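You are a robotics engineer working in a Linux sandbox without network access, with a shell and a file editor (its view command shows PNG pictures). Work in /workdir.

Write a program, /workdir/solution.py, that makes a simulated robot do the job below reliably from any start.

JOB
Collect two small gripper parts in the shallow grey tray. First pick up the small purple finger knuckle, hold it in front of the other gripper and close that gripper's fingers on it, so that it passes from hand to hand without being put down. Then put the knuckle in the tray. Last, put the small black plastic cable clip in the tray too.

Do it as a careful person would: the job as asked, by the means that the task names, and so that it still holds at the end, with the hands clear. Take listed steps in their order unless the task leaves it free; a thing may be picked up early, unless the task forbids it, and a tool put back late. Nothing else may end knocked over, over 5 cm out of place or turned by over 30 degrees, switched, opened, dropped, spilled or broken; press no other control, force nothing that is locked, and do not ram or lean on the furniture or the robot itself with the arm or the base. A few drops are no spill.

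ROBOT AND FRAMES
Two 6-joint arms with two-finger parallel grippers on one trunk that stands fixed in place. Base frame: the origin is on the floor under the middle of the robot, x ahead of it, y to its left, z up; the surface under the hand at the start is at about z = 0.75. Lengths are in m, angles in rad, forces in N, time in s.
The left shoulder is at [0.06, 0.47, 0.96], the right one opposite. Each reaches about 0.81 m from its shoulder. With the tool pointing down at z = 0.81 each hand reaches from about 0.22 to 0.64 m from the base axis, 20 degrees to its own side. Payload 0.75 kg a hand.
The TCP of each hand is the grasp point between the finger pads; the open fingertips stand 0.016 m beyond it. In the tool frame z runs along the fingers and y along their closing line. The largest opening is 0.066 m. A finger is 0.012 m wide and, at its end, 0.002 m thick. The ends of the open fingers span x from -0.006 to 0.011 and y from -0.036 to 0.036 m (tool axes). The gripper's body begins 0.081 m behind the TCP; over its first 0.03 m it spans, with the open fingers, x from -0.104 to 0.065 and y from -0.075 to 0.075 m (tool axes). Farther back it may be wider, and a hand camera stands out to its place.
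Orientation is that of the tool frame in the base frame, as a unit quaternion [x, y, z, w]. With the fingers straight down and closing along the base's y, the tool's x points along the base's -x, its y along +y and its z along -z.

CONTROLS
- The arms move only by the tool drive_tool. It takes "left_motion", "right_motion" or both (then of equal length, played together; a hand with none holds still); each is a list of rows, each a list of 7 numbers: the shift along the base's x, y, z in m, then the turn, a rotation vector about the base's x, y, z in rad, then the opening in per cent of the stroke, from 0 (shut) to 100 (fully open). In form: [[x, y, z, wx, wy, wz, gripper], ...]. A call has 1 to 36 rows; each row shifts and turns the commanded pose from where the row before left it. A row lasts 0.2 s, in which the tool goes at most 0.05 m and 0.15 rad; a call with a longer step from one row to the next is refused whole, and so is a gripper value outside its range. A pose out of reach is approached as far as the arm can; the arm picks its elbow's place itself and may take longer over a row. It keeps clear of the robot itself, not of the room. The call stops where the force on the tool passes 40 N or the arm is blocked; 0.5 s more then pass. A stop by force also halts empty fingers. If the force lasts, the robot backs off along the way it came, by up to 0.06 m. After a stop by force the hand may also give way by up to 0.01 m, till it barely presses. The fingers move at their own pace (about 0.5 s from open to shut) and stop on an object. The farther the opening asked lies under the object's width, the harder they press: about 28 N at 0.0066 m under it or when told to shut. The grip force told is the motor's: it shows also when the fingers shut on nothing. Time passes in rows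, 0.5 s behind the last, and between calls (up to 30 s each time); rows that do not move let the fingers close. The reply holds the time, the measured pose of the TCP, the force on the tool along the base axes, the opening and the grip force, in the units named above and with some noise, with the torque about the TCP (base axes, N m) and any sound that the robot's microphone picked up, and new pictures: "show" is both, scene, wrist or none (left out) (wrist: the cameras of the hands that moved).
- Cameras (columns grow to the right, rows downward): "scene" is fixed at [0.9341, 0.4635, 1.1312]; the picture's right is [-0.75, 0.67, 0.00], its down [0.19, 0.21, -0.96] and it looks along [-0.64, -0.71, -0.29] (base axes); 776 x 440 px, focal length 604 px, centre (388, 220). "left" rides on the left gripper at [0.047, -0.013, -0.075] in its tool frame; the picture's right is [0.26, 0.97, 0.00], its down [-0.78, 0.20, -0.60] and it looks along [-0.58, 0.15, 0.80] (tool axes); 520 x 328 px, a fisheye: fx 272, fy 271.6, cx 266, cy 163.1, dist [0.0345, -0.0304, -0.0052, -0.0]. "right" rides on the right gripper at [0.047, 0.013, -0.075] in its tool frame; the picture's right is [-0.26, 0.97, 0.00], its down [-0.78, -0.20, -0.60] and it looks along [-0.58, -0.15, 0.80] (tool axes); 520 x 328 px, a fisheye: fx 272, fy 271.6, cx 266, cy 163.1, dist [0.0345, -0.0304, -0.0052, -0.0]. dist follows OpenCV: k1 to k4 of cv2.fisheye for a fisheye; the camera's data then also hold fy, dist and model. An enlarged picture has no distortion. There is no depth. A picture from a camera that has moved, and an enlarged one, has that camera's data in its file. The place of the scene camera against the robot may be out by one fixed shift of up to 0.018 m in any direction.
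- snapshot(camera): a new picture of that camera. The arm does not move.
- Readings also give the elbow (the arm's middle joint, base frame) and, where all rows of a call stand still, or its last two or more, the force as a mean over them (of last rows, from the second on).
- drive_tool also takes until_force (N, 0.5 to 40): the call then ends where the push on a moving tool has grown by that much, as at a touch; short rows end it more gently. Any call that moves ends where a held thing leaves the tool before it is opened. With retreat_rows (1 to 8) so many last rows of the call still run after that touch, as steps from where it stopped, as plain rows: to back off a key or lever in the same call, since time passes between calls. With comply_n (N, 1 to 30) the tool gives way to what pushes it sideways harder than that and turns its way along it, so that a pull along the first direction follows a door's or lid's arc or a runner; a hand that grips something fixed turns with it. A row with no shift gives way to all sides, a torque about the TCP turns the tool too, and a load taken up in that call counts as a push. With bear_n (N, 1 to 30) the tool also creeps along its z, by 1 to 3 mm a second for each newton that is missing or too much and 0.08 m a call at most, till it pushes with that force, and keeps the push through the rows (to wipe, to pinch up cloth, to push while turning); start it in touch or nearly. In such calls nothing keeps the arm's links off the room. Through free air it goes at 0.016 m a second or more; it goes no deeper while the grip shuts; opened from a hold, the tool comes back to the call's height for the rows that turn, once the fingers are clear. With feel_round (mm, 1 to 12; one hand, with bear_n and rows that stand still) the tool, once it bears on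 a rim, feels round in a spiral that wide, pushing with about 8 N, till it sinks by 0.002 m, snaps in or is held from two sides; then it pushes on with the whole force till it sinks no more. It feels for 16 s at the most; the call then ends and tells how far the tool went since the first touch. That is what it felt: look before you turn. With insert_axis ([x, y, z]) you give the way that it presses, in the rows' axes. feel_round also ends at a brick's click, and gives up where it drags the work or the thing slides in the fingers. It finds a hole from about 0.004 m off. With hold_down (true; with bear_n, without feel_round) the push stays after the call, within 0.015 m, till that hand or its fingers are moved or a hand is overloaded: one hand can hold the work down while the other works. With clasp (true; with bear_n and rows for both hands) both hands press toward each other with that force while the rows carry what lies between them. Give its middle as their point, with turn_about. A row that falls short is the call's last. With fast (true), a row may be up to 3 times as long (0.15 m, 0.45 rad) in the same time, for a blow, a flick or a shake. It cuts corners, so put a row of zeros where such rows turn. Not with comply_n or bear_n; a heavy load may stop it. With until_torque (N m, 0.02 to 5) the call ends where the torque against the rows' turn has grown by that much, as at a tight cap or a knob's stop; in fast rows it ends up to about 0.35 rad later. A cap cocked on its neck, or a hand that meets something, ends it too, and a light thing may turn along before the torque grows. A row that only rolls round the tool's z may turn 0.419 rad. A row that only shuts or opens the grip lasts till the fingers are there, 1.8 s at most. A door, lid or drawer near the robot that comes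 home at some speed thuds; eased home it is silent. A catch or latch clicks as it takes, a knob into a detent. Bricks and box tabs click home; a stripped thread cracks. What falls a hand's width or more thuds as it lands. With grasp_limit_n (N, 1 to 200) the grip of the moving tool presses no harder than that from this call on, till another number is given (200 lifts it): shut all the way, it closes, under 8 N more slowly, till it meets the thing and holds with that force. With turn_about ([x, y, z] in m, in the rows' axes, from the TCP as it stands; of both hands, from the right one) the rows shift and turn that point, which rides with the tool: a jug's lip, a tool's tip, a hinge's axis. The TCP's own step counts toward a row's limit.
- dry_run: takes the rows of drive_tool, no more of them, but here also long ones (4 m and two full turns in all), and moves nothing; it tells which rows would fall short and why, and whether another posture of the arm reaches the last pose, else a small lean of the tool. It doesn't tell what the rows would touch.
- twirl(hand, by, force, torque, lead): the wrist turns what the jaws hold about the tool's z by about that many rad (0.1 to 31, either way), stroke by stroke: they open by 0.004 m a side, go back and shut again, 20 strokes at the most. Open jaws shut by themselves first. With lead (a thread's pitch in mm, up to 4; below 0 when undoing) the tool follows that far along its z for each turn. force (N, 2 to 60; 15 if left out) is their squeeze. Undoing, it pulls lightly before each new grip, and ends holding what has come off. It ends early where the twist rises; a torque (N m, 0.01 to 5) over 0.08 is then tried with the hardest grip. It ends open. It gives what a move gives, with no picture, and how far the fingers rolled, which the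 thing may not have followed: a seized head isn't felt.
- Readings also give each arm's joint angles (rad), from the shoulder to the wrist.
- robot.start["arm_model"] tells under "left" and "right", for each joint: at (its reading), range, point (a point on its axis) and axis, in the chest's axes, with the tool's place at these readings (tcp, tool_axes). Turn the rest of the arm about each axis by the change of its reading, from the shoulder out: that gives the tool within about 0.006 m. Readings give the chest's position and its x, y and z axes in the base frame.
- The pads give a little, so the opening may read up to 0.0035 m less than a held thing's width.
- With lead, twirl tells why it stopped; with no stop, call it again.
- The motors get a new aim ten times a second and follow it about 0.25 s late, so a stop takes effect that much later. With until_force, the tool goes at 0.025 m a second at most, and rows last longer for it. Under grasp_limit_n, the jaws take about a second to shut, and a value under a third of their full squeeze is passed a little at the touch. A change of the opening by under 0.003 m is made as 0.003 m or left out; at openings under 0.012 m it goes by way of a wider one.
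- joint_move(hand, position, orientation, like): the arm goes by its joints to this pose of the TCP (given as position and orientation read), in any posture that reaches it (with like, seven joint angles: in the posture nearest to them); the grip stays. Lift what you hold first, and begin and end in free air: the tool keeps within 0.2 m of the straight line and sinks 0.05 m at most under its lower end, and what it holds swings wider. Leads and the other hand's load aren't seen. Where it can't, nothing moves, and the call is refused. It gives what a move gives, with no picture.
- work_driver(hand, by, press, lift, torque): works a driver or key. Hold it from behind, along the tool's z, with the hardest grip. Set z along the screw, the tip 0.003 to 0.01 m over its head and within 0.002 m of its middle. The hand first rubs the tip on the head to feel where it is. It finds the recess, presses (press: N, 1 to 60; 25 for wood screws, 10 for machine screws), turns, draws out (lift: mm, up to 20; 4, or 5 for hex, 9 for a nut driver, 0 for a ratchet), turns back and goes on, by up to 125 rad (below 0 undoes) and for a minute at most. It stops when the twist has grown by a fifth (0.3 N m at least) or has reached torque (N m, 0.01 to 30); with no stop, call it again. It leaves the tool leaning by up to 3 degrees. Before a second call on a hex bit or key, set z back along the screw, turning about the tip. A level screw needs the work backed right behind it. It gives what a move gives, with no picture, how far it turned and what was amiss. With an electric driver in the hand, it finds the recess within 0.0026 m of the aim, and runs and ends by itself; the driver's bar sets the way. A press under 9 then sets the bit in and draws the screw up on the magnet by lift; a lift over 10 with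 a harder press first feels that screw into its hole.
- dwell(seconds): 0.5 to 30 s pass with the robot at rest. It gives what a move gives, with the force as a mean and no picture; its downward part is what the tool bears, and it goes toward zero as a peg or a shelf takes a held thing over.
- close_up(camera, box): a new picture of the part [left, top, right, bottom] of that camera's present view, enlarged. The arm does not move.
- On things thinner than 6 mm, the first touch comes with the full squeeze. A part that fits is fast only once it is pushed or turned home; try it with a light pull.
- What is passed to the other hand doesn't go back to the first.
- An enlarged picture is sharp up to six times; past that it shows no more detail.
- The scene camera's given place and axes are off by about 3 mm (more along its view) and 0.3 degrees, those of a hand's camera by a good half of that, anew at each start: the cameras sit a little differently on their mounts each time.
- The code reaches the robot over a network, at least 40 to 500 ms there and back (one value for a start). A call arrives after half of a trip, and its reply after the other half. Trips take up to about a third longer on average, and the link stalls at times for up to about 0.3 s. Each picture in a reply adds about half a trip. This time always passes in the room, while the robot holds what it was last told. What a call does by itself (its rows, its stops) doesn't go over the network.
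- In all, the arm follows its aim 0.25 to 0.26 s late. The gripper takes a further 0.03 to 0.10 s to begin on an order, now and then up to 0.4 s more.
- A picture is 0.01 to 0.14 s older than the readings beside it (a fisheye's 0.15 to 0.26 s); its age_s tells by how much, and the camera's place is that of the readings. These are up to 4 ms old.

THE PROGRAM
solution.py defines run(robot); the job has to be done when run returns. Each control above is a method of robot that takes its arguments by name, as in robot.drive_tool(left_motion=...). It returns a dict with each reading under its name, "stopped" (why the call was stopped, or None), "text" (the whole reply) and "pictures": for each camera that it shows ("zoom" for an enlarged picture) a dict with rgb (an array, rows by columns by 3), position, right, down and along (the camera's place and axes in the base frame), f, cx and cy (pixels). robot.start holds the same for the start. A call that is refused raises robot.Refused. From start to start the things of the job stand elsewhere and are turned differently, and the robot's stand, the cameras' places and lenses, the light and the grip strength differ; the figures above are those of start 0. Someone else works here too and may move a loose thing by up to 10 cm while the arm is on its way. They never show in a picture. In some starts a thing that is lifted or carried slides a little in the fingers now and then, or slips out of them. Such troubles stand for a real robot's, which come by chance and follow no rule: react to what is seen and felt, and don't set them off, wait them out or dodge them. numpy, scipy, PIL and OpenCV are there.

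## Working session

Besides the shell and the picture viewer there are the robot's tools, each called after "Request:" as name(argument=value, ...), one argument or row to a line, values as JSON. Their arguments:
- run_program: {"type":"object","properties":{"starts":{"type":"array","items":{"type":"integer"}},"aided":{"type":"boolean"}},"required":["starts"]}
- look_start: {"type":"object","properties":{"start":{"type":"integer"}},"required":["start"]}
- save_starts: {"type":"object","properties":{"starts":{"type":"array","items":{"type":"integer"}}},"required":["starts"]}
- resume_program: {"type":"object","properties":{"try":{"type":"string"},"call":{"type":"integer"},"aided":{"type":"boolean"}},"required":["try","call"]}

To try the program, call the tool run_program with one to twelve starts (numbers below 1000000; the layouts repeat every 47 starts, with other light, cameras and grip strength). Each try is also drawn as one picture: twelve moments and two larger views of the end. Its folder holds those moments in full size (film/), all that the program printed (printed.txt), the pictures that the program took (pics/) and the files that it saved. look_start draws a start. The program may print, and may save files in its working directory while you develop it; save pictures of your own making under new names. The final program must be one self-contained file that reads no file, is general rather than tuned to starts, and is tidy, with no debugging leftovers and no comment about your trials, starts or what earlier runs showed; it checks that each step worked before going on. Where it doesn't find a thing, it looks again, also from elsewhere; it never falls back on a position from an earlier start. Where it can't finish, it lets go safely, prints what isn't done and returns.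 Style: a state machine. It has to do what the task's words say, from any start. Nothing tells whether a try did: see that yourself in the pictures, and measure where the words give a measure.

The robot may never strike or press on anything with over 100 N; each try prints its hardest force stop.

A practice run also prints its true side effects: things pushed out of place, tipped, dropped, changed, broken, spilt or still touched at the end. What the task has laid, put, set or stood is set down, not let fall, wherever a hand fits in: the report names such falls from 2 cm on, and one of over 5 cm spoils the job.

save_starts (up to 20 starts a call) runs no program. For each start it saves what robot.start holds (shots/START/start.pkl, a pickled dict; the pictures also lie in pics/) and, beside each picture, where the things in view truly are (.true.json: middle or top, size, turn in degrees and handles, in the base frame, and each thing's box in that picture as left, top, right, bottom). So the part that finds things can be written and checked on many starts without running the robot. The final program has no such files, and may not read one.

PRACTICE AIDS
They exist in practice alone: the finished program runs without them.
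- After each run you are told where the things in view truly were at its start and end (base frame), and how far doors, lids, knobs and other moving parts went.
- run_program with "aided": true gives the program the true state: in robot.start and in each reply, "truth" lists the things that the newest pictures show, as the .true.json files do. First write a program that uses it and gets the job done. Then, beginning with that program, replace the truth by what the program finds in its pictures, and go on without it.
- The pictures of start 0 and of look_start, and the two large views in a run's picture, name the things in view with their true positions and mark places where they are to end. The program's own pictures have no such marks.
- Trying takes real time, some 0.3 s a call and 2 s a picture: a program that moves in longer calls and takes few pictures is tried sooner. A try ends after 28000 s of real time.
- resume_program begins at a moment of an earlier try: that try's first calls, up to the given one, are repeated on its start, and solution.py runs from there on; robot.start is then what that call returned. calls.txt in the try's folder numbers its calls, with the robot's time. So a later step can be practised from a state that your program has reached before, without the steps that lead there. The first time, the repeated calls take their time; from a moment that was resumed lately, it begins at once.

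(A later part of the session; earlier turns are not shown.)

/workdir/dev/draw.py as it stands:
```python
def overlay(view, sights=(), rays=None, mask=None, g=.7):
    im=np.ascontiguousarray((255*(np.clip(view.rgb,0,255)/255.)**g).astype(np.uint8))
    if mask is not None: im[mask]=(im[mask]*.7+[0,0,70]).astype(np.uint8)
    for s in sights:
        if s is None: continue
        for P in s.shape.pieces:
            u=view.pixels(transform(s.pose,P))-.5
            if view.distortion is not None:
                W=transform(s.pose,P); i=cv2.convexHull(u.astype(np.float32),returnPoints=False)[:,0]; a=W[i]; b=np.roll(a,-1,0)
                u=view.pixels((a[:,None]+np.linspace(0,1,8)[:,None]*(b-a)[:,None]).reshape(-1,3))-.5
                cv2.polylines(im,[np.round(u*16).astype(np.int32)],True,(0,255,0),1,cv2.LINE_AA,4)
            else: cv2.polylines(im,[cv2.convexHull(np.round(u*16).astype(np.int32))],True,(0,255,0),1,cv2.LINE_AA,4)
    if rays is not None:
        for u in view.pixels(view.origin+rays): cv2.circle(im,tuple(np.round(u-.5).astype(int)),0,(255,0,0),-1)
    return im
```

```bash
cd /workdir/dev; cat src/2_vision.py
```

```text
# --------------------------------------------------------------------------------------- pictures

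WOOD = np.array([195, 150, 80], np.float32)  # Pictures are balanced to give the bench this colour.


class Lens:
    """A pinhole or fisheye camera at one place."""

    def __init__(self, picture, pose=None):
        left, _, right = np.linalg.svd(np.c_[picture["right"], picture["down"], picture["along"]])
        self.pose = make_pose(picture["position"], left @ right) if pose is None else pose
        self.origin = place_of(self.pose)
        self.focal = np.array([picture["f"], picture.get("fy", picture["f"])])
        self.centre = np.array([picture["cx"], picture["cy"]])
        self.distortion = picture["dist"] if picture.get("model") == "fisheye" else None
        self.size = np.array(picture["rgb"].shape[1::-1])

    def stretch(self, angle):
        return 1 + sum(k * angle ** (2 * n + 2) for n, k in enumerate(self.distortion))

    def pixels(self, points):
        local = transform(inverse(self.pose), points)
        across = np.maximum(length(local[:, :2]), 1e-9)
        angle = np.minimum(np.arctan2(across, local[:, 2]), 80 * DEG)
        radius = np.tan(angle) if self.distortion is None else angle * self.stretch(angle)
        return self.centre + self.focal * local[:, :2] * (radius / across)[:, None]

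    def rays(self, pixels):
        flat = (np.atleast_2d(pixels) - self.centre) / self.focal
        radius = np.maximum(length(flat), 1e-9)
        angle = np.arctan(radius)
        if self.distortion is not None:
            for _ in range(8):
                angle = radius / self.stretch(angle)
        return np.c_[flat * (np.sin(angle) / radius)[:, None], np.cos(angle)] @ axes_of(self.pose).T

    def at_height(self, pixel, z):
        ray = self.rays(pixel)[0]
        return self.origin + ray * (z - self.origin[2]) / min(ray[2], -1e-3)

    def shows(self, pixels, margin=0):
        return np.all((pixels >= margin) & (pixels < self.size - margin), axis=-1)

    def pixel_size(self, point):
        return length(point - self.origin) / self.focal[0]

    def silhouette(self, pieces, pose):
        mask = np.zeros(self.size[::-1], np.uint8)
        for piece in pieces:
            corners = transform(pose, piece)
            corners = np.vstack([corners, (corners + np.roll(corners, len(corners) // 2, 0)) / 2])
            cv2.fillConvexPoly(mask, cv2.convexHull(self.pixels(corners).astype(np.int32)), 1)
        return mask > 0


class View(Lens):
    """A picture with balanced colours; `hidden` marks where the hand's own fingers are."""

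    def __init__(self, picture, gain):
        super().__init__(picture)
        blur = 0.6 if self.focal[0] < 750 else 1.1
        self.rgb = cv2.GaussianBlur(picture["rgb"].astype(np.float32), (0, 0), blur) * gain
        self.red, self.green, self.blue = cv2.split(self.rgb)
        self.hidden = np.zeros(self.red.shape, bool)

    def sample(self, image, pixels):
        """The image's values at the pixels, and zero outside it."""
        column, row = np.clip(pixels, 0, self.size - 1).astype(int).T
        return image[row, column] * self.shows(pixels)

    def purple(self):
        return (self.red + self.blue) / 2 - self.green > 0.06 * (self.green + 20)

    def black(self):
        """Dark and without colour, unlike a shadow on wood."""
        light = np.percentile(self.green, 80)
        dark = (3 * self.red - 2 * self.blue < 0.74 * light) & (self.green < 0.36 * light)
        tinted = cv2.blur(np.minimum(self.red, self.blue) - self.green, (3, 3)) > 4
        return dark & ~grow(tinted, 3)

    @cached_property
    def brownness(self):
        """About 0.1 inside the tray, 0.3 on its outer walls and 0.7 on wood, in light or shade."""
        return ((self.red - self.blue) / (self.red + self.blue + 1)
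                + 2 * (self.red - self.green) / (self.red + self.green + 1))

    def grey(self, limit=0.25):
        return (self.brownness > -0.2) & (self.brownness < limit) & (self.green > 35)

    def wood(self):
        return (self.brownness > 0.55) & (self.red > 60)


def colour_gain(picture):
    """The gains that give the bench its standard colour in this camera's pictures."""
    view = View(picture, 1)
    bench = np.c_[(*combinations(np.linspace(0.3, 0.7, 40), np.linspace(-0.4, 0.4, 60), [TABLE_Z]),)]
    pixels = view.pixels(bench)
    column, row = pixels[view.shows(pixels)].astype(int).T
    colours = view.rgb[row, column] if len(row) > 100 else view.rgb.reshape(-1, 3)
    warmth = colours[:, 0] - colours[:, 2]
    return WOOD / np.median(colours[warmth >= 0.6 * np.percentile(warmth, 90)], axis=0)


def grow(mask, radius):
    size = 2 * int(np.ceil(radius)) + 1
    return cv2.dilate(mask.astype(np.uint8), cv2.getStructuringElement(cv2.MORPH_ELLIPSE, (size, size))) > 0


def blobs(mask, smallest):
    """The connected parts of a mask, with their holes filled, and their outlines."""
    for contour in cv2.findContours(mask.astype(np.uint8), cv2.RETR_EXTERNAL, cv2.CHAIN_APPROX_NONE)[0]:
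        if cv2.contourArea(contour) >= smallest:
            yield contour[:, 0]


def filled(contour, view):
    return cv2.fillPoly(np.zeros(view.red.shape, np.uint8), [contour], 1) > 0


def edge_rays(view, contour, background=None, channels=None, count=240):
    """Rays through the edges along a contour, where it borders on the given background."""
    points = gaussian_filter1d(contour.astype(float), 1.5, axis=0, mode="wrap")
    along = np.roll(points, -2, 0) - np.roll(points, 2, 0)
    outward = np.c_[-along[:, 1], along[:, 0]] / np.maximum(length(along), 1e-6)[:, None]
    keep = view.shows(points, 3) & ~view.sample(view.hidden, points + 3 * outward)
    if background is not None:
        keep &= view.sample(background, points + 4 * outward)
    chosen = np.flatnonzero(keep)[:: 1 + keep.sum() // count]
    points, outward = points[chosen], outward[chosen]

    steps = np.linspace(-1, 1, 17) * (2.5 if view.focal[0] < 750 else 5)
    column, row = np.moveaxis(points[:, None] + steps[:, None] * outward[:, None], -1, 0)
    profiles = np.array([map_coordinates(channel, [row, column], order=1, mode="nearest")
                         for channel in channels or (view.red, view.green, view.blue)])
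    change = np.sum(np.diff(profiles) ** 2, axis=0)
    change = np.maximum(change - 0.4 * change.max(axis=1, keepdims=True), 1e-9)
    offset = change @ (steps[1:] + steps[:-1]) / 2 / change.sum(axis=1)
    return view.rays(points + offset[:, None] * outward + 0.5)


# ------------------------------------------------------------------------------- matching outlines

LYING = np.array([0.05, 0.05, 0.02, 0.06, 0.06, 1.0])  # How far a guess may be off: shift and turn.
HELD = np.array([0.02, 0.02, 0.02, 0.15, 0.15, 0.15])
STANDING = np.array([0.05, 0.05, 0.008, 0.05, 0.05, 1.0])
FINGERS = np.array([3 * MM, 3 * MM, 3 * MM, 1e-4, 1e-4, 1e-4])


def outline_gaps(shape, pose, origin, rays):
    """By how much each ray misses the shape's outline (m), and how that changes with the pose."""
    forward = transform(pose, shape.middle)[0] - origin
    distance = length(forward)
    forward /= distance
    sideways = np.cross(forward, np.eye(3)[np.argmin(abs(forward))])
    sideways /= length(sideways)
    frame = np.array([sideways, np.cross(forward, sideways), forward])

    def flatten(local):
        return distance * local[:, :2] / np.maximum(local[:, 2:], 0.05 * length(local)[:, None])

    seen = flatten(rays @ frame.T)
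    gaps, normals, touches = np.full(len(rays), np.inf), np.zeros((len(rays), 2)), np.ones((len(rays), 3))
    for piece in shape.pieces:
        local = (transform(pose, piece) - origin) @ frame.T
        flat = flatten(local)
        first = cv2.convexHull((flat / MM).astype(np.float32), returnPoints=False)[:, 0]
        edges = np.roll(flat[first], -1, 0) - flat[first]
        sizes = np.maximum(length(edges), 1e-12)
        outward = np.c_[edges[:, 1], -edges[:, 0]] / sizes[:, None]
        beyond = seen @ outward.T - np.sum(outward * flat[first], axis=1)
        beyond[:, sizes < 1e-7] = -np.inf
        nearer = beyond.max(axis=1) < gaps
        edge = beyond.argmax(axis=1)[nearer]
        share = np.sum((seen[nearer] - flat[first[edge]]) * edges[edge], axis=1) / sizes[edge] ** 2
        share = np.clip(share, 0, 1)[:, None]
        gaps[nearer], normals[nearer] = beyond.max(axis=1)[nearer], outward[edge]
        touches[nearer] = (1 - share) * local[first[edge]] + share * local[np.roll(first, -1)[edge]]

    depth = np.maximum(touches[:, 2:], 0.01)
    push = distance * np.c_[normals, -np.sum(normals * touches[:, :2] / depth, axis=1)] / depth @ frame
    return gaps, -np.c_[push, np.cross(touches @ frame + origin - place_of(pose), push)]


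def fit_outline(view, rays, guess, slack, rounds=24):
    """Shift and turn the guess till its outline follows the rays, heedless of stray ones."""
    shape, pose = guess.shape, guess.pose
    noise = max(0.7 * view.pixel_size(guess.middle), 0.12 * MM)
    scales = np.geomspace(max(shape.size[0] / 8, noise), noise, rounds - rounds // 6)
    damping = 1 / np.repeat([shape.size[0] / 3, 0.3], 3) ** 2
    for scale in np.r_[scales, [noise] * (rounds // 6)]:
        gaps, slopes = outline_gaps(shape, pose, view.origin, rays)
        weighted = slopes.T * (1 + (gaps / scale) ** 2) ** -1.5 / (3 * scale) ** 2
        drift = np.r_[place_of(pose) - place_of(guess.pose), turn_between(guess.pose, pose)]
        step = -np.linalg.solve(weighted @ slopes + np.diag(slack ** -2 + damping),
                                weighted @ gaps + drift / slack ** 2)
        pose = make_pose(place_of(pose) + step[:3], Rotation.from_rotvec(step[3:]).as_matrix() @ axes_of(pose))
    gaps, _ = outline_gaps(shape, pose, view.origin, rays)
    return Sighting(shape, pose, float(np.mean(1 / (1 + (gaps / (2.5 * noise)) ** 2))))


def overlap(view, mask, sighting):
    """How much of the mask and the sighting's silhouette coincide, from 0 to 1."""
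    model = view.silhouette(sighting.shape.pieces, sighting.pose) & ~view.hidden
    return np.sum(model & mask) / max(np.sum(model | mask), 1)


def on_bench(point):
    return 0.19 < point[0] < 0.78 and abs(point[1]) < 0.55


# ---------------------------------------------------------------------------------- finding things


@dataclass
class Part:
    name: str
    shapes: list  # The ways that it can lie.
    colour: object  # The method of View that marks its pixels.

    def contours(self, view, point):
        """Outlines of this part's colour, and of about the size that it would have at the point."""
        size = self.shapes[0].size / view.pixel_size(point)
        mask = binary_fill_holes(self.colour(view) | view.hidden) & ~view.hidden
        return [contour for contour in blobs(mask, 0.3 * size[1] * size[2])
                if np.ptp(contour, axis=0).max() < 2 * size[0] and view.shows(contour, 1).all()]

    def candidates(self, view, surface_z=TABLE_Z):
        """Places on a level surface that show this part's colour and size, the likeliest first."""
        found = []
        for contour in blobs(self.colour(view) & ~view.hidden, 4):
            point = view.at_height(contour.mean(axis=0), surface_z + 6 * MM)
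            if not on_bench(point):
                continue
            size = self.shapes[0].size / view.pixel_size(point)
            oddness = abs(np.log((cv2.contourArea(contour) + len(contour) / 2) / (0.6 * size[0] * size[1])))
            if oddness < 1.5 and np.ptp(contour, axis=0).max() < 2 * size[0]:
                blob = filled(contour, view)
                around = grow(blob, 2 + size[1] / 2) & ~grow(blob, 2)
                bare = np.mean(view.green[around] > 70)
                if bare > 0.5:
                    found.append((oddness + 4 * (1 - bare), point))
        return [point for _, point in sorted(found, key=lambda entry: entry[0])]

    def recognise(self, view, point):
        """The part lying near the point in an enlarged picture, in whichever way, or None."""
        best = None
        for contour in self.contours(view, point)[:4]:
            rays = edge_rays(view, contour)
            if len(rays) < 30:
                continue
            middle = view.at_height(contour.mean(axis=0), point[2])
            for shape in self.shapes:
                guesses = shift(*(middle - shape.middle)) @ turn("z", np.arange(0, 360, 45) * DEG)
                rough = [fit_outline(view, rays[::3], Sighting(shape, pose), LYING, 10) for pose in guesses]
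                for start in sorted(rough, key=lambda fit: -fit.match)[:2]:
                    level = start.on_table().pose @ shift(z=start.pose[2, 3] - TABLE_Z)
                    fit = fit_outline(view, rays, Sighting(shape, level), LYING)
                    fit.match *= overlap(view, filled(contour, view), fit)
                    if abs(fit.pose[2, 3] - TABLE_Z) < 0.04 and (best is None or fit.match > best.match + 0.02):
                        best = fit
                if best and best.match > 0.8:
                    return best
        return best if best and best.match > 0.55 else None

    def follow(self, view, expected, slack):
        """The part lying about as expected in an enlarged picture, or None."""
        contours = self.contours(view, expected.middle)
        if not contours:
            return None
        pixel = view.pixels(expected.middle)[0]
        contour = min(contours, key=lambda contour: length(contour.mean(axis=0) - pixel) / len(contour))
        rays = edge_rays(view, contour)
        if len(rays) < 30:
            return None
        centred = view.origin + view.rays(contour.mean(axis=0))[0] * length(expected.middle - view.origin)
        fits = [fit_outline(view, rays, replace(expected, pose=shift(*offset) @ expected.pose), slack)
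                for offset in (np.zeros(3), centred - expected.middle)]
        best = max(fits, key=lambda fit: fit.match)
        return best if best.match > 0.45 and overlap(view, filled(contour, view), best) > 0.5 else None


KNUCKLE = Part("knuckle", knuckle_shapes(), View.purple)
CLIP = Part("cable clip", clip_shapes(), View.black)


def tray_guess(view):
    """The place and turn on the bench where a grey rectangle on wood matches best."""
    cell = 6 * MM
    xs, ys = np.arange(0.15, 0.9, cell), np.arange(-0.6, 0.6, cell)
    pixels = view.pixels(np.c_[(*combinations(xs, ys, [TABLE_Z + TRAY_RIM]),)])
    evidence = view.sample(view.grey().astype(np.float32) - view.wood(), pixels).reshape(len(xs), -1)
    offsets = np.stack(np.meshgrid(*[np.arange(-20, 21) * cell] * 2, indexing="ij"), -1)
    yaws, scores = np.arange(0, 180, 10) * DEG, []
    for yaw in yaws:
        outside = np.max(abs(offsets @ turn("z", yaw)[:2, :2]) - TRAY.size[:2] / 2, axis=-1)
        inner, rim = outside < 0, (outside > 8 * MM) & (outside < 28 * MM)
        scores.append(cv2.filter2D(evidence, -1, inner / inner.sum() - rim / rim.sum(), borderType=cv2.BORDER_CONSTANT))
    scores = np.array(scores) * (xs < 0.75)[:, None]
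    yaw, row, column = np.unravel_index(scores.argmax(), scores.shape)
    return Sighting(TRAY, shift(xs[row], ys[column], TABLE_Z) @ turn("z", yaws[yaw]))


def rim_evidence(view, grey, tray):
    """The share of the rim that the picture confirms, less twice the share that it contradicts."""
    angles = np.arange(0, 360, 3) * DEG
    around = np.c_[np.cos(angles), np.sin(angles), np.zeros(len(angles))]
    around = around[np.min(abs(around[:, :2]), axis=1) < 0.64]
    rim = around / np.max(abs(around), axis=1, keepdims=True) * TRAY.size / 2 + TRAY.middle
    pixels = view.pixels(transform(tray.pose, rim))
    inward = view.pixels(transform(tray.pose, rim * [0.97, 0.97, 1])) - pixels
    inward *= 3.5 / np.maximum(length(inward), 1e-9)[:, None]
    inside, outside = pixels + inward, pixels - inward
    free = view.sample(~view.hidden, inside) & view.sample(~view.hidden, outside)
    confirmed = view.sample(grey, inside) & ~view.sample(grey, outside)
    contradicted = view.sample(view.wood() & (view.red > 120), inside) | view.sample(grey, outside)
    return np.mean(free & confirmed) - 2 * np.mean(free & contradicted)


def fit_tray(view, guess):
    """The tray's rim, fitted to the edge of the grey patch at the guess; None without such a patch."""
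    patch = view.silhouette(TRAY.pieces, guess.pose) & view.grey() & ~view.hidden
    if patch.sum() < 300:
        return None
    level = np.median(view.brownness[patch])
    grey = view.grey(level + 0.1) & ~view.hidden
    near = grey & grow(patch, 0.03 / view.pixel_size(guess.middle))
    rays = np.vstack([np.empty((0, 3))] + [
        edge_rays(view, contour, ~grey & (view.red > 60), [np.clip(view.brownness, level, level + 0.25)])
        for contour in blobs(near, 60) if np.any(patch & filled(contour, view))])
    if len(rays) < 60:
        return None
    fit = fit_outline(view, rays, guess, STANDING)
    return replace(fit, match=rim_evidence(view, grey, fit))


def recognise_tray(view, expected=None):
    """The tray in a whole picture, or None. Where it is expected, less of it needs to show."""
    fits = []
    for guess in filter(None, (expected, tray_guess(view))):
        fit = fit_tray(view, guess)
        if not fit or not on_bench(fit.middle) or abs(fit.pose[2, 3] - TABLE_Z) > 0.035:
            continue
        unmoved = expected is not None and length(fit.middle - expected.middle) < 0.035
        if expected is not None and fit.pose[:3, 0] @ expected.pose[:3, 0] < 0:
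            fit.pose = fit.pose @ turn("z", np.pi)
        if fit.match > (0.24 if unmoved else 0.6):
            fits.append(fit)
    return max(fits, key=lambda fit: fit.match, default=None)


def find_fingers(view, expected, gap):
    """The true pose of the fingertips in an enlarged picture from their hand, or None."""
    shape = Shape(finger_pieces(gap))
    view.hidden[:] = False
    dark = view.red < 0.45 * np.percentile(view.red, 85)
    bright = view.red > 0.55 * np.percentile(view.red, 85)
    rays = np.vstack([np.empty((0, 3))] + [edge_rays(view, contour, bright, count=5000) for contour in blobs(dark, 500)])
    tips = transform(expected, [(0, gap / 2, 0), (0, -gap / 2, 0)]) - view.origin
    near = [rays[rays @ tip / length(tip) > np.cos(0.13)][::3] for tip in tips]
    if min(map(len, near)) < 35:
        return None
    fit = fit_outline(view, np.vstack(near), Sighting(shape, expected), FINGERS)
    return fit if fit.match > 0.7 else None
```

```bash
cd /workdir/dev; cat src/3_arm.py
```

```text
# ------------------------------------------------------------------------------------------- arms

UPPER_ARM, FOREARM, HAND = np.hypot(0.0595, 0.3), 0.3, 0.1998
ELBOW_OFFSET = np.arctan2(0.0595, 0.3)
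FRICTION = np.array([2.2, 0, 6, 3, 4, 2.5]) * 1e-3  # How far each joint trails its aim (rad),
FRICTION_BY_REACH = np.array([0, 0.047, 0, 0, 0, 0])  # and how much farther per metre of reach.
FULL_GAP = 0.066
DECK_X, DECK_Z = 0.2, 0.832  # The front and the top of the slab that carries the arms.
BODY = np.array([  # The hand's outermost points, from the fingertips: cameras, rail and wrist.
    (x, side * y, z) for side in (1, -1) for x, y, z in (
        (0.062, 0.03, -0.094), (-0.107, 0.025, -0.097), (-0.118, 0.025, -0.155),
        (0.02, 0.075, -0.097), (-0.02, 0.075, -0.097), (0.04, 0.04, -0.25), (-0.04, 0.04, -0.25))])
TOO_HARD = 40  # No pose is used that costs more than this.


class Arm:
    """One arm. Its poses are those of the point midway between the fingertips."""

    def __init__(self, robot, side, readings):
        self.robot, self.side, self.readings = robot, side, readings
        self.outward = 1 if side == "left" else -1
        self.shoulder = np.array([0.06, 0.47 * self.outward, 0.96])
        self.tips = shift(3.1 * MM, 0, 16.2 * MM)
        self.calibrated = False
        self.gap = FULL_GAP
        self.held = None  # A Sighting of what the fingers hold, from the fingertips.

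    @property
    def tool(self):
        axes = Rotation.from_quat(self.readings[f"{self.side}_orientation"]).as_matrix()
        return make_pose(self.readings[f"{self.side}_position"], axes)

    @property
    def pose(self):
        return self.tool @ self.tips

    @property
    def width(self):
        return self.readings[f"{self.side}_gripper_width"]

    def pose_at(self, joints):
        waist, shoulder, elbow, twist, pitch, roll = np.moveaxis(joints, -1, 0)
        return (shift(*self.shoulder) @ turn("z", waist) @ turn("y", shoulder + ELBOW_OFFSET) @ shift(z=UPPER_ARM)
                @ turn("y", elbow - ELBOW_OFFSET) @ shift(z=FOREARM)
                @ turn("z", twist) @ turn("y", pitch) @ turn("z", roll) @ shift(z=HAND) @ self.tips)

    def wrist_at(self, pose):
        return place_of(pose @ inverse(self.tips) @ shift(z=-HAND)) - self.shoulder

    def joints_at(self, pose):
        wrist = self.wrist_at(pose)
        x, y, z = np.moveaxis(wrist, -1, 0)
        bend = np.arccos(np.clip((length(wrist) ** 2 - UPPER_ARM ** 2 - FOREARM ** 2) / (2 * UPPER_ARM * FOREARM), -1, 1))
        waist = np.arctan2(y, x)
        lean = np.arctan2(np.hypot(x, y), z) - np.arctan2(FOREARM * np.sin(bend), UPPER_ARM + FOREARM * np.cos(bend))
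        rest = turn("y", -lean - bend) @ turn("z", -waist) @ pose
        return np.stack([waist, lean - ELBOW_OFFSET, bend + ELBOW_OFFSET,
                         np.arctan2(rest[..., 1, 2], rest[..., 0, 2]),
                         np.arccos(np.clip(rest[..., 2, 2], -1, 1)),
                         np.arctan2(rest[..., 2, 1], -rest[..., 2, 0])], -1)

    def strain(self, pose):
        """The cost of a pose for being near the ends of the joints' ranges, the bench or the robot."""
        _, shoulder, elbow, twist, pitch, roll = np.moveaxis(self.joints_at(pose), -1, 0)
        stretch = length(self.wrist_at(pose))
        body = transform(pose, BODY)
        floor = np.where(body[..., 0] < DECK_X, DECK_Z, TABLE_Z)
        return (excess(stretch, 0.56, 0.012) + excess(stretch, 0.583, 0.001)
                + excess(shoulder, 1.12, 0.04) + excess(shoulder, 1.18, 0.005) + excess(elbow, 2.7, 0.05)
                + excess(abs(pitch - 1.2), 0.75, 0.04) + excess(abs(twist), 2.7, 0.06) + excess(abs(roll), 2.7, 0.06)
                + excess(floor - body[..., 2], -0.035, 0.005).max(-1))

    def leaning(self, point, lean):
        """The hand at the point, with its fingers pointing down and away from the shoulder."""
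        away = point - self.shoulder
        return (shift(*np.moveaxis(point, -1, 0)) @ turn("z", np.arctan2(away[..., 1], away[..., 0]))
                @ turn("y", -lean) @ DOWN)

    def overlooking(self, point, distance):
        """The most upright easy pose in which the hand's camera sees the point past the fingers."""
        leans = np.arange(0, 46, 5) * DEG
        poses = self.leaning(point, leans) @ shift(0.35 * distance, 0, -distance)
        return cheapest(self.strain(poses) + leans / (10 * DEG), poses)[1]

    def is_near(self, pose, distance, angle):
        return (length(place_of(pose) - place_of(self.pose)) < distance
                and length(turn_between(self.pose, pose)) < angle)

    def headroom(self, pose):
        """How far the hand and what it holds stay above everything low on the bench."""
        ends = self.held_points() if self.held else np.zeros((1, 3))
        points = transform(pose, np.vstack([BODY, ends, np.zeros(3)]))
        return np.min(points[..., 2] - np.where(points[..., 0] < DECK_X, DECK_Z + 0.02, CLUTTER_Z), axis=-1)

    def held_points(self):
        return transform(self.held.pose, self.held.shape.points)

    def play(self, steps):
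        """Run rows of shifts and turns, and check that nothing stopped them or was lost."""
        opening = 100 * min(self.gap / FULL_GAP, 1.0)
        parts = 1 + np.maximum(length(steps[:, :3]) / 0.048, length(steps[:, 3:]) / 0.145).astype(int)
        rows = [[*map(float, step), float(opening)] for step in np.repeat(steps / parts[:, None], parts, 0)]
        for first in range(0, len(rows), 36):
            reply = self.robot.drive_tool(**{f"{self.side}_motion": rows[first:first + 36]})
            self.readings.update(reply)
            if self.held and self.width < 4 * MM:
                self.held = None
                raise Setback(f"the part has slipped from the {self.side} hand")
            if reply["stopped"]:
                raise Setback(f"the {self.side} arm was stopped: {reply['stopped']}")

    def grip(self, gap):
        self.gap = gap
        self.play(np.zeros((3, 6)))

    def follow(self, path, pace):
        """Run along a path of joint angles, starting and ending gently and aiming ahead of friction."""
        poses = self.pose_at(path)
        effort = np.max([length(np.diff(place_of(poses), axis=0)) / pace,
                         length(turn_between(poses[:-1], poses[1:])) / 0.1,
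                         abs(np.diff(path, axis=0)).max(axis=1) / 0.14], axis=0)
        effort = np.r_[0, np.cumsum(effort + 1e-9)]
        count = int(np.ceil(effort[-1])) + 2
        speed = np.minimum(np.minimum(np.arange(count), np.arange(count)[::-1]) + 1, 3)
        timed = interp1d(effort, path, axis=0)(effort[-1] * (np.cumsum(speed) / speed.sum()))
        padded = np.vstack([path[0], path[0], timed, path[-1]])
        heading = padded[3:] - padded[:-3]
        reach = length(self.wrist_at(self.pose_at(timed))[:, :2])
        lead = (FRICTION + np.outer(reach, FRICTION_BY_REACH)) * np.sign(heading) * (abs(heading) > 1.2e-3)
        aims = self.pose_at(np.vstack([path[0], timed + lead, path[-1] + lead[-1], path[-1]])) @ inverse(self.tips)
        self.play(np.c_[np.diff(place_of(aims), axis=0), turn_between(aims[:-1], aims[1:])])

    def line(self, start, goal):
        shares = np.linspace(0, 1, 12)[:, None]
        poses = shift(*(place_of(start) + shares * (place_of(goal) - place_of(start))).T)
        poses[:, :3, :3] = Rotation.from_rotvec(shares * turn_between(start, goal)).as_matrix() @ axes_of(start)
        return self.joints_at(poses)

    def move(self, goal, tolerance=1.5 * MM, pace=0.015):
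        """Go straight to a pose nearby, and make up for falling short."""
        for _ in range(3):
            self.follow(self.line(self.pose, goal), pace)
            if length(place_of(goal) - place_of(self.pose)) < tolerance:
                break

    def travel(self, goal):
        """Go to any pose by the joints, high enough to pass over the things on the bench."""
        start = self.pose
        above_start, above_goal = (shift(z=max(-self.headroom(pose), 0)) @ pose for pose in (start, goal))
        shares = np.linspace(0, 1, 60)
        first, last = self.joints_at(above_start), self.joints_at(above_goal)
        level = first + shares[:, None] * (last - first)
        for lift in np.arange(0, 0.5, 0.02):
            arc = level - lift * np.outer(np.sin(np.pi * shares), [0, 1, 0, 0, 0, 0])
            if self.headroom(self.pose_at(arc)).min() > -3 * MM:
                break
        self.follow(np.vstack([self.line(start, above_start), arc, self.line(above_goal, goal)]), 0.028)
        if length(place_of(goal) - place_of(self.pose)) > 6 * MM:
            self.move(goal, 6 * MM)

    def back_off(self, distance):
        self.move(self.pose @ shift(z=-distance), 0.02)

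    def park(self):
        goal = self.leaning(np.array([0.3, 0.33 * self.outward, 0.98]), 0.0)
        if length(place_of(goal) - place_of(self.pose)) > 0.02:
            self.travel(goal)


# ------------------------------------------------------------------------------------------ plans

PLAY = 14 * MM  # The fingers are opened this much wider than what they take or let go of.
LOOK_BACK = shift(0.018, 0, -0.075)  # From a grip to where the hand's camera has a good view of it.


def plan_grip(arm, sighting, for_hand_over=False):
    """The cost and the pose, from the part, of the best grip; it leans only as far as reach needs."""
    shape = sighting.shape
    along, lean, tip, yaw, roll = combinations(
        shape.grips, np.arange(-45, 46, 5) * DEG, np.arange(-20, 21, 4) * DEG, np.arange(-24, 25, 8) * DEG, (0, np.pi))
    height = 1.5 * MM + 4.9 * MM * abs(np.sin(lean)) + (shape.size[1] + PLAY + 2 * MM) / 2 * abs(np.sin(tip))
    grips = (shift(along) @ turn("z", yaw) @ shift(-3 * MM * np.sin(lean), 0, height)
             @ turn("y", lean) @ turn("x", tip) @ DOWN @ turn("z", roll))
    poses = sighting.pose @ grips
    cost = (arm.strain(poses) + (lean / 0.35) ** 2 + (tip / 0.11) ** 2 + (yaw / 0.18) ** 2
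            + excess(height, shape.size[2] / 2 + MM, MM)
            + 0.25 * abs(arm.joints_at(poses)[:, 5] - arm.joints_at(arm.pose)[5]))
    if for_hand_over:
        cost += excess(-lean * np.sign(along), 0, DEG)
    return cheapest(cost, grips)


def finger_profile():
    """Points round a finger's end, as seen along the closing line."""
    corners = finger_pieces(0, 0.02)[0][[4, 0, 2, 6]] * [1, 0, 1]
    return np.vstack([np.linspace(first, last, 12) for first, last in zip(corners, corners[1:])])


def plan_hand_over(giver, receiver):
    """The cost, the giver's pose, and the receiver's grip from the knuckle.

    The knuckle is held upright by its lower boss. The receiver takes the upper one from the other
    side, with its fingers closing the same way and its camera above, looking down on the knuckle.
    """
    held = giver.held
    giver_tips = inverse(held.pose)
    upright = shift(*held.shape.middle) @ turn("z", np.pi if giver_tips[0, 3] > 0 else 0.0)

    slant, along, depth = combinations(np.arange(130, 171, 10) * DEG, [9 * MM, 11 * MM], [4 * MM, 2 * MM])
    grips = upright @ shift(along) @ turn("y", slant) @ DOWN @ shift(z=depth)
    profile = finger_profile()
    apart = transform(grips, profile)[:, :, None] - transform(giver_tips, profile)
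    room = length(apart[..., [0, 2]]).min(axis=(1, 2))
    grip_cost = (((slant - 150 * DEG) / 0.2) ** 2 + excess(along, 9 * MM, 1.5 * MM) + excess(-depth, -4 * MM, 1.5 * MM)
                 + excess(-room, -7 * MM, 0.8 * MM))

    choice, x, z, heading, tilt = combinations(np.arange(len(grips)), (0.4, 0.44), (0.88, 0.91, 0.94, 0.98),
                                               np.arange(-40, 41, 10) * DEG, np.arange(-10, 41, 10) * DEG)
    knuckle = (shift(x, 0, z) @ turn("z", heading - giver.outward * np.pi / 2) @ turn("y", tilt - np.pi / 2)
               @ inverse(upright))
    giving, taking = knuckle @ giver_tips, knuckle @ grips[choice.astype(int)]
    cost = (grip_cost[choice.astype(int)] + giver.strain(giving) + receiver.strain(taking)
            + receiver.strain(taking @ LOOK_BACK)
            + excess(-giver.headroom(giving), 0, 0.01) + excess(-receiver.headroom(taking), 0, 0.01)
            + (heading / 0.6) ** 2 + (tilt / 0.3) ** 2 + (z - 0.88) / 0.05 + (0.44 - x) / 0.1)
    return cheapest(cost, giving, grips[choice.astype(int)])


def lowest_on(surface_z, poses, points):
    """The poses, raised or lowered till the lowest of the hand's points is at the surface."""
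    return shift(z=surface_z - transform(poses, points)[..., 2].min(axis=-1)) @ poses


def plan_place(arm, tray, held, taken=()):
    """The cost and the pose, from the tray, where the held part rests on its floor, clear of the rest."""
    x, y, lean, roll = combinations(np.arange(-45, 46, 7.5) * MM, np.arange(-20, 21, 10) * MM,
                                    np.arange(0, 46, 5) * DEG, np.arange(-60, 61, 30) * DEG)
    spots = np.c_[x, y, np.zeros(len(x))]
    part = transform(held.pose, held.shape.points[::4])
    fingers = np.vstack([piece for height in np.arange(1, 5) * 0.01
                         for piece in finger_pieces(held.shape.size[1] + PLAY, height)])
    points = np.vstack([part, fingers])
    poses = inverse(tray.pose) @ arm.leaning(transform(tray.pose, spots), lean) @ turn("z", roll)
    middles = transform(poses, held.middle)[:, 0]
    poses = lowest_on(TRAY_FLOOR + 2 * MM, shift(x - middles[:, 0], y - middles[:, 1]) @ poses, points)

    placed = transform(poses, points)
    low = placed[..., 2] < TRAY_RIM + 6 * MM
    to_wall = np.where(low, np.min(TRAY_INSIDE - abs(placed[..., :2]), axis=-1), 1).min(axis=1)
    slope = np.arccos(np.minimum(abs((poses @ held.pose)[:, 2, 2]), 1))
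    cost = (arm.strain(tray.pose @ poses) + excess(-to_wall, -0.022, 0.004) + (slope / 0.35) ** 2
            + excess(lean, 20 * DEG, 0.15) + (roll / 0.8) ** 2)
    for other in taken:
        cost += excess(-np.where(low, length(placed[..., :2] - other[:2]), 1).min(axis=1), -0.034, 0.005)
    if not taken:
        reach = length(transform(tray.pose, spots) - arm.shoulder)
        cost += excess(-abs(x), -0.03, 0.02) + (reach.max() - reach) / 0.02  # Leave the near end for the next.
    return cheapest(cost, poses)
```

```bash
cd /workdir/dev; cat src/4_job.py; cat build.py; cat summ.py
```

```text
# ------------------------------------------------------------------------------------------- eyes


class Eyes:
    """The scene camera and the two hand cameras."""

    def __init__(self, robot, arms):
        self.robot, self.arms = robot, arms
        self.first = robot.start["pictures"]
        self.gains = {camera: colour_gain(picture) for camera, picture in self.first.items()}
        self.mounts = {side: inverse(arm.tool) @ Lens(self.first[side]).pose for side, arm in arms.items()}

    def lens(self, camera):
        pose = self.arms[camera].tool @ self.mounts[camera] if camera in self.arms else None
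        return Lens(self.first[camera], pose)

    def view(self, camera, picture):
        view = View(picture, self.gains[camera])
        if camera in self.arms:
            arm = self.arms[camera]
            fingers = view.silhouette(finger_pieces(arm.width, 0.04), arm.pose)
            view.hidden = grow(fingers, 0.8 * MM / view.pixel_size(place_of(arm.pose)))
        return view

    def look(self, camera):
        return self.view(camera, self.robot.snapshot(camera=camera)["pictures"][camera])

    def zoom(self, camera, point, radius):
        """An enlarged picture of what lies within the radius round the point."""
        lens = self.lens(camera)
        half = np.clip(radius / lens.pixel_size(point), 30, lens.size[1] / 2)
        centre = np.clip(lens.pixels(point)[0], half, lens.size - half)
        box = [int(edge) for edge in (*(centre - half), *(centre + half))]
        return self.view(camera, self.robot.close_up(camera=camera, box=box)["pictures"]["zoom"])

    def calibrate(self, arm):
        """Measure where the wide open fingertips stand from the hand's camera."""
        if not arm.calibrated and arm.width > FULL_GAP - MM:
            fingers = find_fingers(self.zoom(arm.side, place_of(arm.pose), 0.048), arm.pose, FULL_GAP)
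            if fingers:
                arm.tips = shift(*place_of(inverse(arm.tool) @ fingers.pose))
                arm.calibrated = True

    def find(self, camera, part):
        """The part, if this camera shows it, or None."""
        for point in part.candidates(self.look(camera))[:4]:
            if sighting := part.recognise(self.zoom(camera, point, 0.03), point):
                return sighting
        return None

    def follow(self, arm, part, expected, slack, radius=0.027):
        return part.follow(self.zoom(arm.side, expected.middle, radius), expected, slack)


# -------------------------------------------------------------------------------------------- job


class State(Enum):
    SURVEY = "survey"
    PICK_KNUCKLE = "pick_knuckle"
    HAND_OVER = "hand_over"
    PLACE_KNUCKLE = "place_knuckle"
    PICK_CLIP = "pick_clip"
    PLACE_CLIP = "place_clip"
    CHECK = "check"
    RECOVER = "recover"
    GIVE_UP = "give_up"
    DONE = "done"


class Job:
    """Each state is the method of its name, and returns the state that follows."""

    TRIES = 7  # Setbacks that one state may have.
    LOOKOUTS = [(0.39, 0.08), (0.56, 0.02), (0.32, -0.06), (0.55, -0.12), (0.36, 0.24), (0.54, 0.18)]

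    def __init__(self, robot):
        self.robot = robot
        readings = dict(robot.start)
        self.arms = {side: Arm(robot, side, readings) for side in ("left", "right")}
        self.eyes = Eyes(robot, self.arms)
        self.giver, self.receiver = self.arms["left"], self.arms["right"]
        self.carrier = self.receiver  # The arm that last took a part toward the tray.
        self.tray = None
        self.passed = False
        self.setbacks = Counter()
        self.stored = {}  # For each part seen in the tray, by name: where, from the tray.

    def run(self):
        state = State.SURVEY
        while state is not State.DONE:
            try:
                state = getattr(self, state.value)()
            except (Setback, self.robot.Refused) as trouble:
                print(f"{state.value}: {trouble}")
                self.setbacks[state] += 1
                state = State.RECOVER if self.setbacks[state] < self.TRIES else State.GIVE_UP

    # The states

    def survey(self):
        for arm in self.arms.values():
            self.eyes.calibrate(arm)
        self.locate_tray()
        return State.PICK_KNUCKLE

    def pick_knuckle(self):
        knuckle = self.locate(KNUCKLE)
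        if self.passed:
            if self.near_tray(knuckle) and self.lies_in_tray(KNUCKLE):
                return State.PICK_CLIP
            self.pick(self.receiver, KNUCKLE, knuckle)
            return State.PLACE_KNUCKLE
        self.giver = min(self.arms.values(), key=lambda arm: (
            plan_grip(arm, knuckle, True)[0] + self.placing_cost(self.other(arm), knuckle)))
        self.receiver = self.other(self.giver)
        self.pick(self.giver, KNUCKLE, knuckle, True)
        return State.HAND_OVER

    def hand_over(self):
        giver, receiver = self.giver, self.receiver
        grip = self.present()
        knuckle = replace(giver.held, pose=giver.pose @ giver.held.pose)
        receiver.gap = FULL_GAP
        receiver.travel(knuckle.pose @ grip @ LOOK_BACK)
        self.eyes.calibrate(receiver)
        knuckle = (self.eyes.follow(receiver, KNUCKLE, knuckle, HELD, 0.045)
                   or self.eyes.follow(receiver, KNUCKLE, knuckle, HELD, 0.08))
        if not knuckle:
            raise Setback(f"the {receiver.side} hand does not see the knuckle")
        self.take(receiver, KNUCKLE, knuckle, grip, HELD)

        giver.held = None
        self.passed = True
        giver.grip(knuckle.shape.size[1] + PLAY)
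        giver.back_off(0.06)
        if receiver.width < 4 * MM:
            raise Setback("the knuckle has not stayed in the other hand")
        giver.gap = FULL_GAP
        giver.park()
        return State.PLACE_KNUCKLE

    def place_knuckle(self):
        self.place(self.receiver, KNUCKLE)
        return State.PICK_CLIP

    def pick_clip(self):
        clip = self.locate(CLIP)
        if self.near_tray(clip) and self.lies_in_tray(CLIP):
            return State.CHECK
        arm = min(self.arms.values(), key=lambda arm: (
            plan_grip(arm, clip)[0] + self.placing_cost(arm, clip) + 2 * (arm is not self.carrier)))
        self.pick(arm, CLIP, clip)
        return State.PLACE_CLIP

    def place_clip(self):
        self.place(self.carrier, CLIP)
        return State.CHECK

    def check(self):
        for part in KNUCKLE, CLIP:
            if not self.lies_in_tray(part):
                raise Setback(f"the {part.name} is not seen in the tray")
        for arm in self.arms.values():
            arm.park()
        print("Done: the knuckle has passed from hand to hand, and it and the clip lie in the tray.")
        return State.DONE

    def recover(self):
        """Draw the empty hands back, and go on from what is held and what lies in the tray."""
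        for arm in self.arms.values():
            if arm.held and arm.width < 4 * MM:
                arm.held = None
            if not arm.held:
                if arm.gap < FULL_GAP:
                    arm.grip(max(arm.gap, 0.028))
                    arm.back_off(0.05)
                    arm.grip(FULL_GAP)
                if self.other(arm).held:
                    arm.park()
        if self.tray is None:
            return State.SURVEY
        if KNUCKLE.name in self.stored:
            return State.PLACE_CLIP if self.carrier.held else State.PICK_CLIP
        if self.receiver.held:
            self.passed = True
            return State.PLACE_KNUCKLE
        return State.HAND_OVER if self.giver.held else State.PICK_KNUCKLE

    def give_up(self):
        for arm in sorted(self.arms.values(), key=lambda arm: arm.held is not None):
            try:
                if arm.held:
                    self.put_back(arm)
                arm.gap = FULL_GAP
                arm.park()
            except (Setback, self.robot.Refused) as trouble:
                print(f"give_up: {trouble}")
        undone = [] if self.passed else ["passing the knuckle from hand to hand"]
        undone += [f"putting the {part.name} in the tray" for part in (KNUCKLE, CLIP) if part.name not in self.stored]
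        print("Not done:", "; ".join(undone or ["moving the hands clear"]))
        return State.DONE

    # Looking for things

    def other(self, arm):
        return self.arms["right" if arm.side == "left" else "left"]

    def search(self, name, spot):
        """Try each camera where it is, then the hands' cameras from over the bench."""
        for camera in "scene", self.carrier.side, self.other(self.carrier).side:
            if sighting := spot(camera):
                return sighting
        for arm in self.carrier, self.other(self.carrier):
            if self.other(arm).held:
                continue
            self.other(arm).park()
            for x, y in self.LOOKOUTS:
                arm.travel(arm.overlooking(np.array([x, y * arm.outward, TABLE_Z]), 0.14))
                if sighting := spot(arm.side) or spot("scene"):
                    return sighting
        raise Setback(f"the {name} is nowhere to be seen")

    def locate(self, part):
        return self.search(part.name, lambda camera: self.eyes.find(camera, part)).on_table()

    def locate_tray(self):
        self.tray = self.search("tray", lambda camera: recognise_tray(self.eyes.look(camera), self.tray)).on_table()

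    def near_tray(self, sighting):
        return np.all(abs(transform(inverse(self.tray.pose), sighting.middle)[0, :2]) < TRAY_INSIDE + 0.025)

    def go_over_tray(self, arm):
        """Bring the hand's camera where it shows the tray; after a setback, from another distance."""
        self.other(arm).park()
        pose = arm.overlooking(self.tray.middle, 0.11 + 0.03 * (self.setbacks.total() % 3))
        if not arm.is_near(pose, 0.015, 0.2):
            arm.travel(pose)

    def lies_in_tray(self, part):
        """Whether one picture shows the tray with the part in it."""
        self.stored.pop(part.name, None)
        self.go_over_tray(self.carrier)
        for camera in self.carrier.side, "scene":
            view = self.eyes.look(camera)
            tray = recognise_tray(view, self.tray)
            if not tray:
                continue
            self.tray = tray.on_table()
            for point in part.candidates(view, tray.pose[2, 3] + TRAY_FLOOR):
                spot = transform(inverse(tray.pose), point)[0]
                if np.all(abs(spot[:2]) < TRAY_INSIDE):
                    self.stored[part.name] = spot
                    return True
        return False

    # Handling things

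    def placing_cost(self, arm, sighting):
        held = replace(sighting, pose=inverse(DOWN))
        return plan_place(arm, self.tray, held)[0]

    def pick(self, arm, part, sighting, for_hand_over=False):
        self.other(arm).park()
        arm.gap = FULL_GAP
        for looks in range(4):
            cost, grip = plan_grip(arm, sighting, for_hand_over)
            lookout = sighting.pose @ grip @ LOOK_BACK
            if looks and cost > TOO_HARD:
                raise Setback(f"the {part.name} is out of the {arm.side} arm's reach")
            if looks and arm.is_near(lookout, 0.04, 0.5):
                break
            arm.travel(lookout)
            self.eyes.calibrate(arm)
            sighting = (part.recognise(self.eyes.zoom(arm.side, sighting.middle, 0.045), sighting.middle)
                        or self.eyes.find(arm.side, part))
            if not sighting:
                raise Setback(f"the {part.name} is not where it was seen")
        else:
            raise Setback(f"the {part.name} does not keep its place")
        self.take(arm, part, sighting, grip, LYING)
        self.carrier = arm
        arm.move(shift(z=0.04) @ arm.pose, 0.02, 0.01)

    def take(self, arm, part, sighting, grip, slack):
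        """Bring the fingers round the part, looking on the way, and close them on it."""
        width = sighting.shape.size[1]
        arm.gap = width + PLAY
        goal = sighting.pose @ grip
        for back in 0.03, 0.0, 0.0, 0.0:
            arm.move(goal @ shift(z=-back), 2.5 * MM if back else 1.5 * MM, 0.015 if back else 0.008)
            seen = self.eyes.follow(arm, part, sighting, slack)
            if not seen and not back:
                break
            if not seen or length(seen.middle - sighting.middle) > 0.015:
                raise Setback(f"the {part.name} is no longer where it was")
            sighting = seen
            goal = sighting.pose @ grip if back else make_pose(place_of(sighting.pose @ grip), axes_of(goal))
            if np.all(abs(place_of(inverse(arm.pose) @ goal)) < np.array([2, 2, 1.5]) * MM):
                break
        arm.grip(width + 3 * MM)
        arm.grip(0.0)
        if not width - 4.5 * MM < arm.width < width + 2.5 * MM:
            raise Setback(f"the fingers closed to {arm.width / MM:.1f} mm, which is not the {part.name}'s width")
        in_hand = inverse(arm.pose) @ sighting.pose
        arm.held = replace(sighting, pose=shift(y=-transform(in_hand, place_of(grip))[0, 1]) @ in_hand)

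    def check_hold(self, arm, part):
        """See how the part sits in the fingers; tells how far it has slid."""
        expected = replace(arm.held, pose=arm.pose @ arm.held.pose)
        seen = self.eyes.follow(arm, part, expected, HELD * [0.3, 0.3, 0.3, 1, 1, 1], 0.032)
        if not seen:
            return 0.0
        before = arm.held_points()
        arm.held = replace(seen, pose=inverse(arm.pose) @ seen.pose)
        return length(arm.held_points() - before).max()

    def present(self):
        """Hold the knuckle out for the other hand; gives that hand's grip."""
        self.check_hold(self.giver, KNUCKLE)
        for _ in range(3):
            cost, pose, grip = plan_hand_over(self.giver, self.receiver)
            if cost > TOO_HARD:
                self.put_back(self.giver)
                raise Setback("the knuckle sits badly for the other hand, and is taken anew")
            self.giver.travel(pose)
            if self.check_hold(self.giver, KNUCKLE) < 2.5 * MM:
                break
        return grip

    def follow_tray(self, arm, expected):
        """The tray as the hand's camera shows it; if it is not as expected, it is looked for anew."""
        tray = recognise_tray(self.eyes.look(arm.side), expected)
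        if not tray or length(tray.middle - expected.middle) > 0.035:
            self.locate_tray()
            raise Setback("the tray is not where it was seen")
        self.tray = tray.on_table()
        return tray

    def place(self, arm, part):
        """Bring the part down into the tray, looking on the way, let go and see that it lies there."""
        self.carrier = arm
        self.go_over_tray(arm)
        self.check_hold(arm, part)
        tray = self.follow_tray(arm, self.tray)
        cost, pose = plan_place(arm, tray, arm.held, self.stored.values())
        if cost > TOO_HARD:
            raise Setback(f"the tray is out of the {arm.side} arm's reach")
        goal = tray.pose @ pose
        for _ in range(3):
            arm.move(shift(z=0.035) @ goal, 4 * MM)
            tray = self.follow_tray(arm, tray)
            before, goal = goal, make_pose(place_of(tray.pose @ pose), axes_of(goal))
            if length(place_of(goal) - place_of(before)) < 0.012:
                break
        self.set_down(arm, goal)
        if not self.lies_in_tray(part):
            raise Setback(f"the {part.name} is not seen in the tray")

    def set_down(self, arm, pose):
        arm.move(pose, 2 * MM, 0.008)
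        width, arm.held = arm.width, None
        arm.grip(width + PLAY)
        arm.move(shift(z=0.04) @ arm.pose, 0.02, 0.01)
        arm.grip(FULL_GAP)

    def put_back(self, arm):
        """Set what the hand holds down on a bare spot of the bench."""
        self.other(arm).park()
        view = self.eyes.look("scene")
        spots = np.c_[(*combinations(np.arange(0.34, 0.5, 0.02), np.arange(-0.3, 0.31, 0.02), [TABLE_Z]),)]
        cluttered = ~view.sample(~grow(~view.wood(), 25), view.pixels(spots))
        poses = lowest_on(TABLE_Z + MM, arm.leaning(spots, 15 * DEG), np.vstack([arm.held_points(), np.zeros(3)]))
        pose = cheapest(arm.strain(poses) + 30 * cluttered + length(spots - place_of(arm.pose)) / 0.1, poses)[1]
        arm.travel(shift(z=0.04) @ pose)
        self.set_down(arm, pose)


def run(robot):
    Job(robot).run()
import glob,sys
core=''.join(open(f).read() for f in sorted(glob.glob('/workdir/dev/src/*.py')))
if 'final' not in sys.argv: core+=open('/workdir/dev/tail.py').read().replace('@@DRAW@@',open('/workdir/dev/draw.py').read())
compile(core,'solution.py','exec'); open('/workdir/solution.py','w').write(core); print(core.count('\n'),'lines')
import sys,glob,re
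for f in sorted(glob.glob(f'/workdir/runs/{sys.argv[1]}*/log.txt')):
    L=open(f).read().split('\n'); out=[]; last=''
    for i,l in enumerate(L):
        if ' see ' in l: last=l
        if 'STATE' in l: state=l.split()[-1]
        if '  held' in l:
            m=re.search(r'held (\[.*?\]) x (\[.*?\]) (\S+)',l); r=m.group(3)
            if r=='None': out.append(f'\n   {state}: '+m.group(1))
            else: out.append(' > %s %s %s'%(m.group(1),'%.1f'%(float(r)*1000),re.search(r'm0\.\d+|NONE',last).group(0)))
        if re.search(r'  (True|False) \{',l) and state!='check': out.append(' |'+re.sub(r"array|[{}()']|knuckle:|cable clip:",'',l[10:]))
        if 'SOUND' in l or 'STOP' in l or ('!!' in l and 'STATE' in L[i+1]): out.append('\n   ### '+l[:160])
    none=sum(1 for l in L if 'NONE' in l)
    print(f.split('/')[3],L[-2][:5],'s, NONE',none,re.sub(r'(?<=[\[\d.]) +',' ',''.join(out[:int(sys.argv[2]) if len(sys.argv)>2 else 30])))
```

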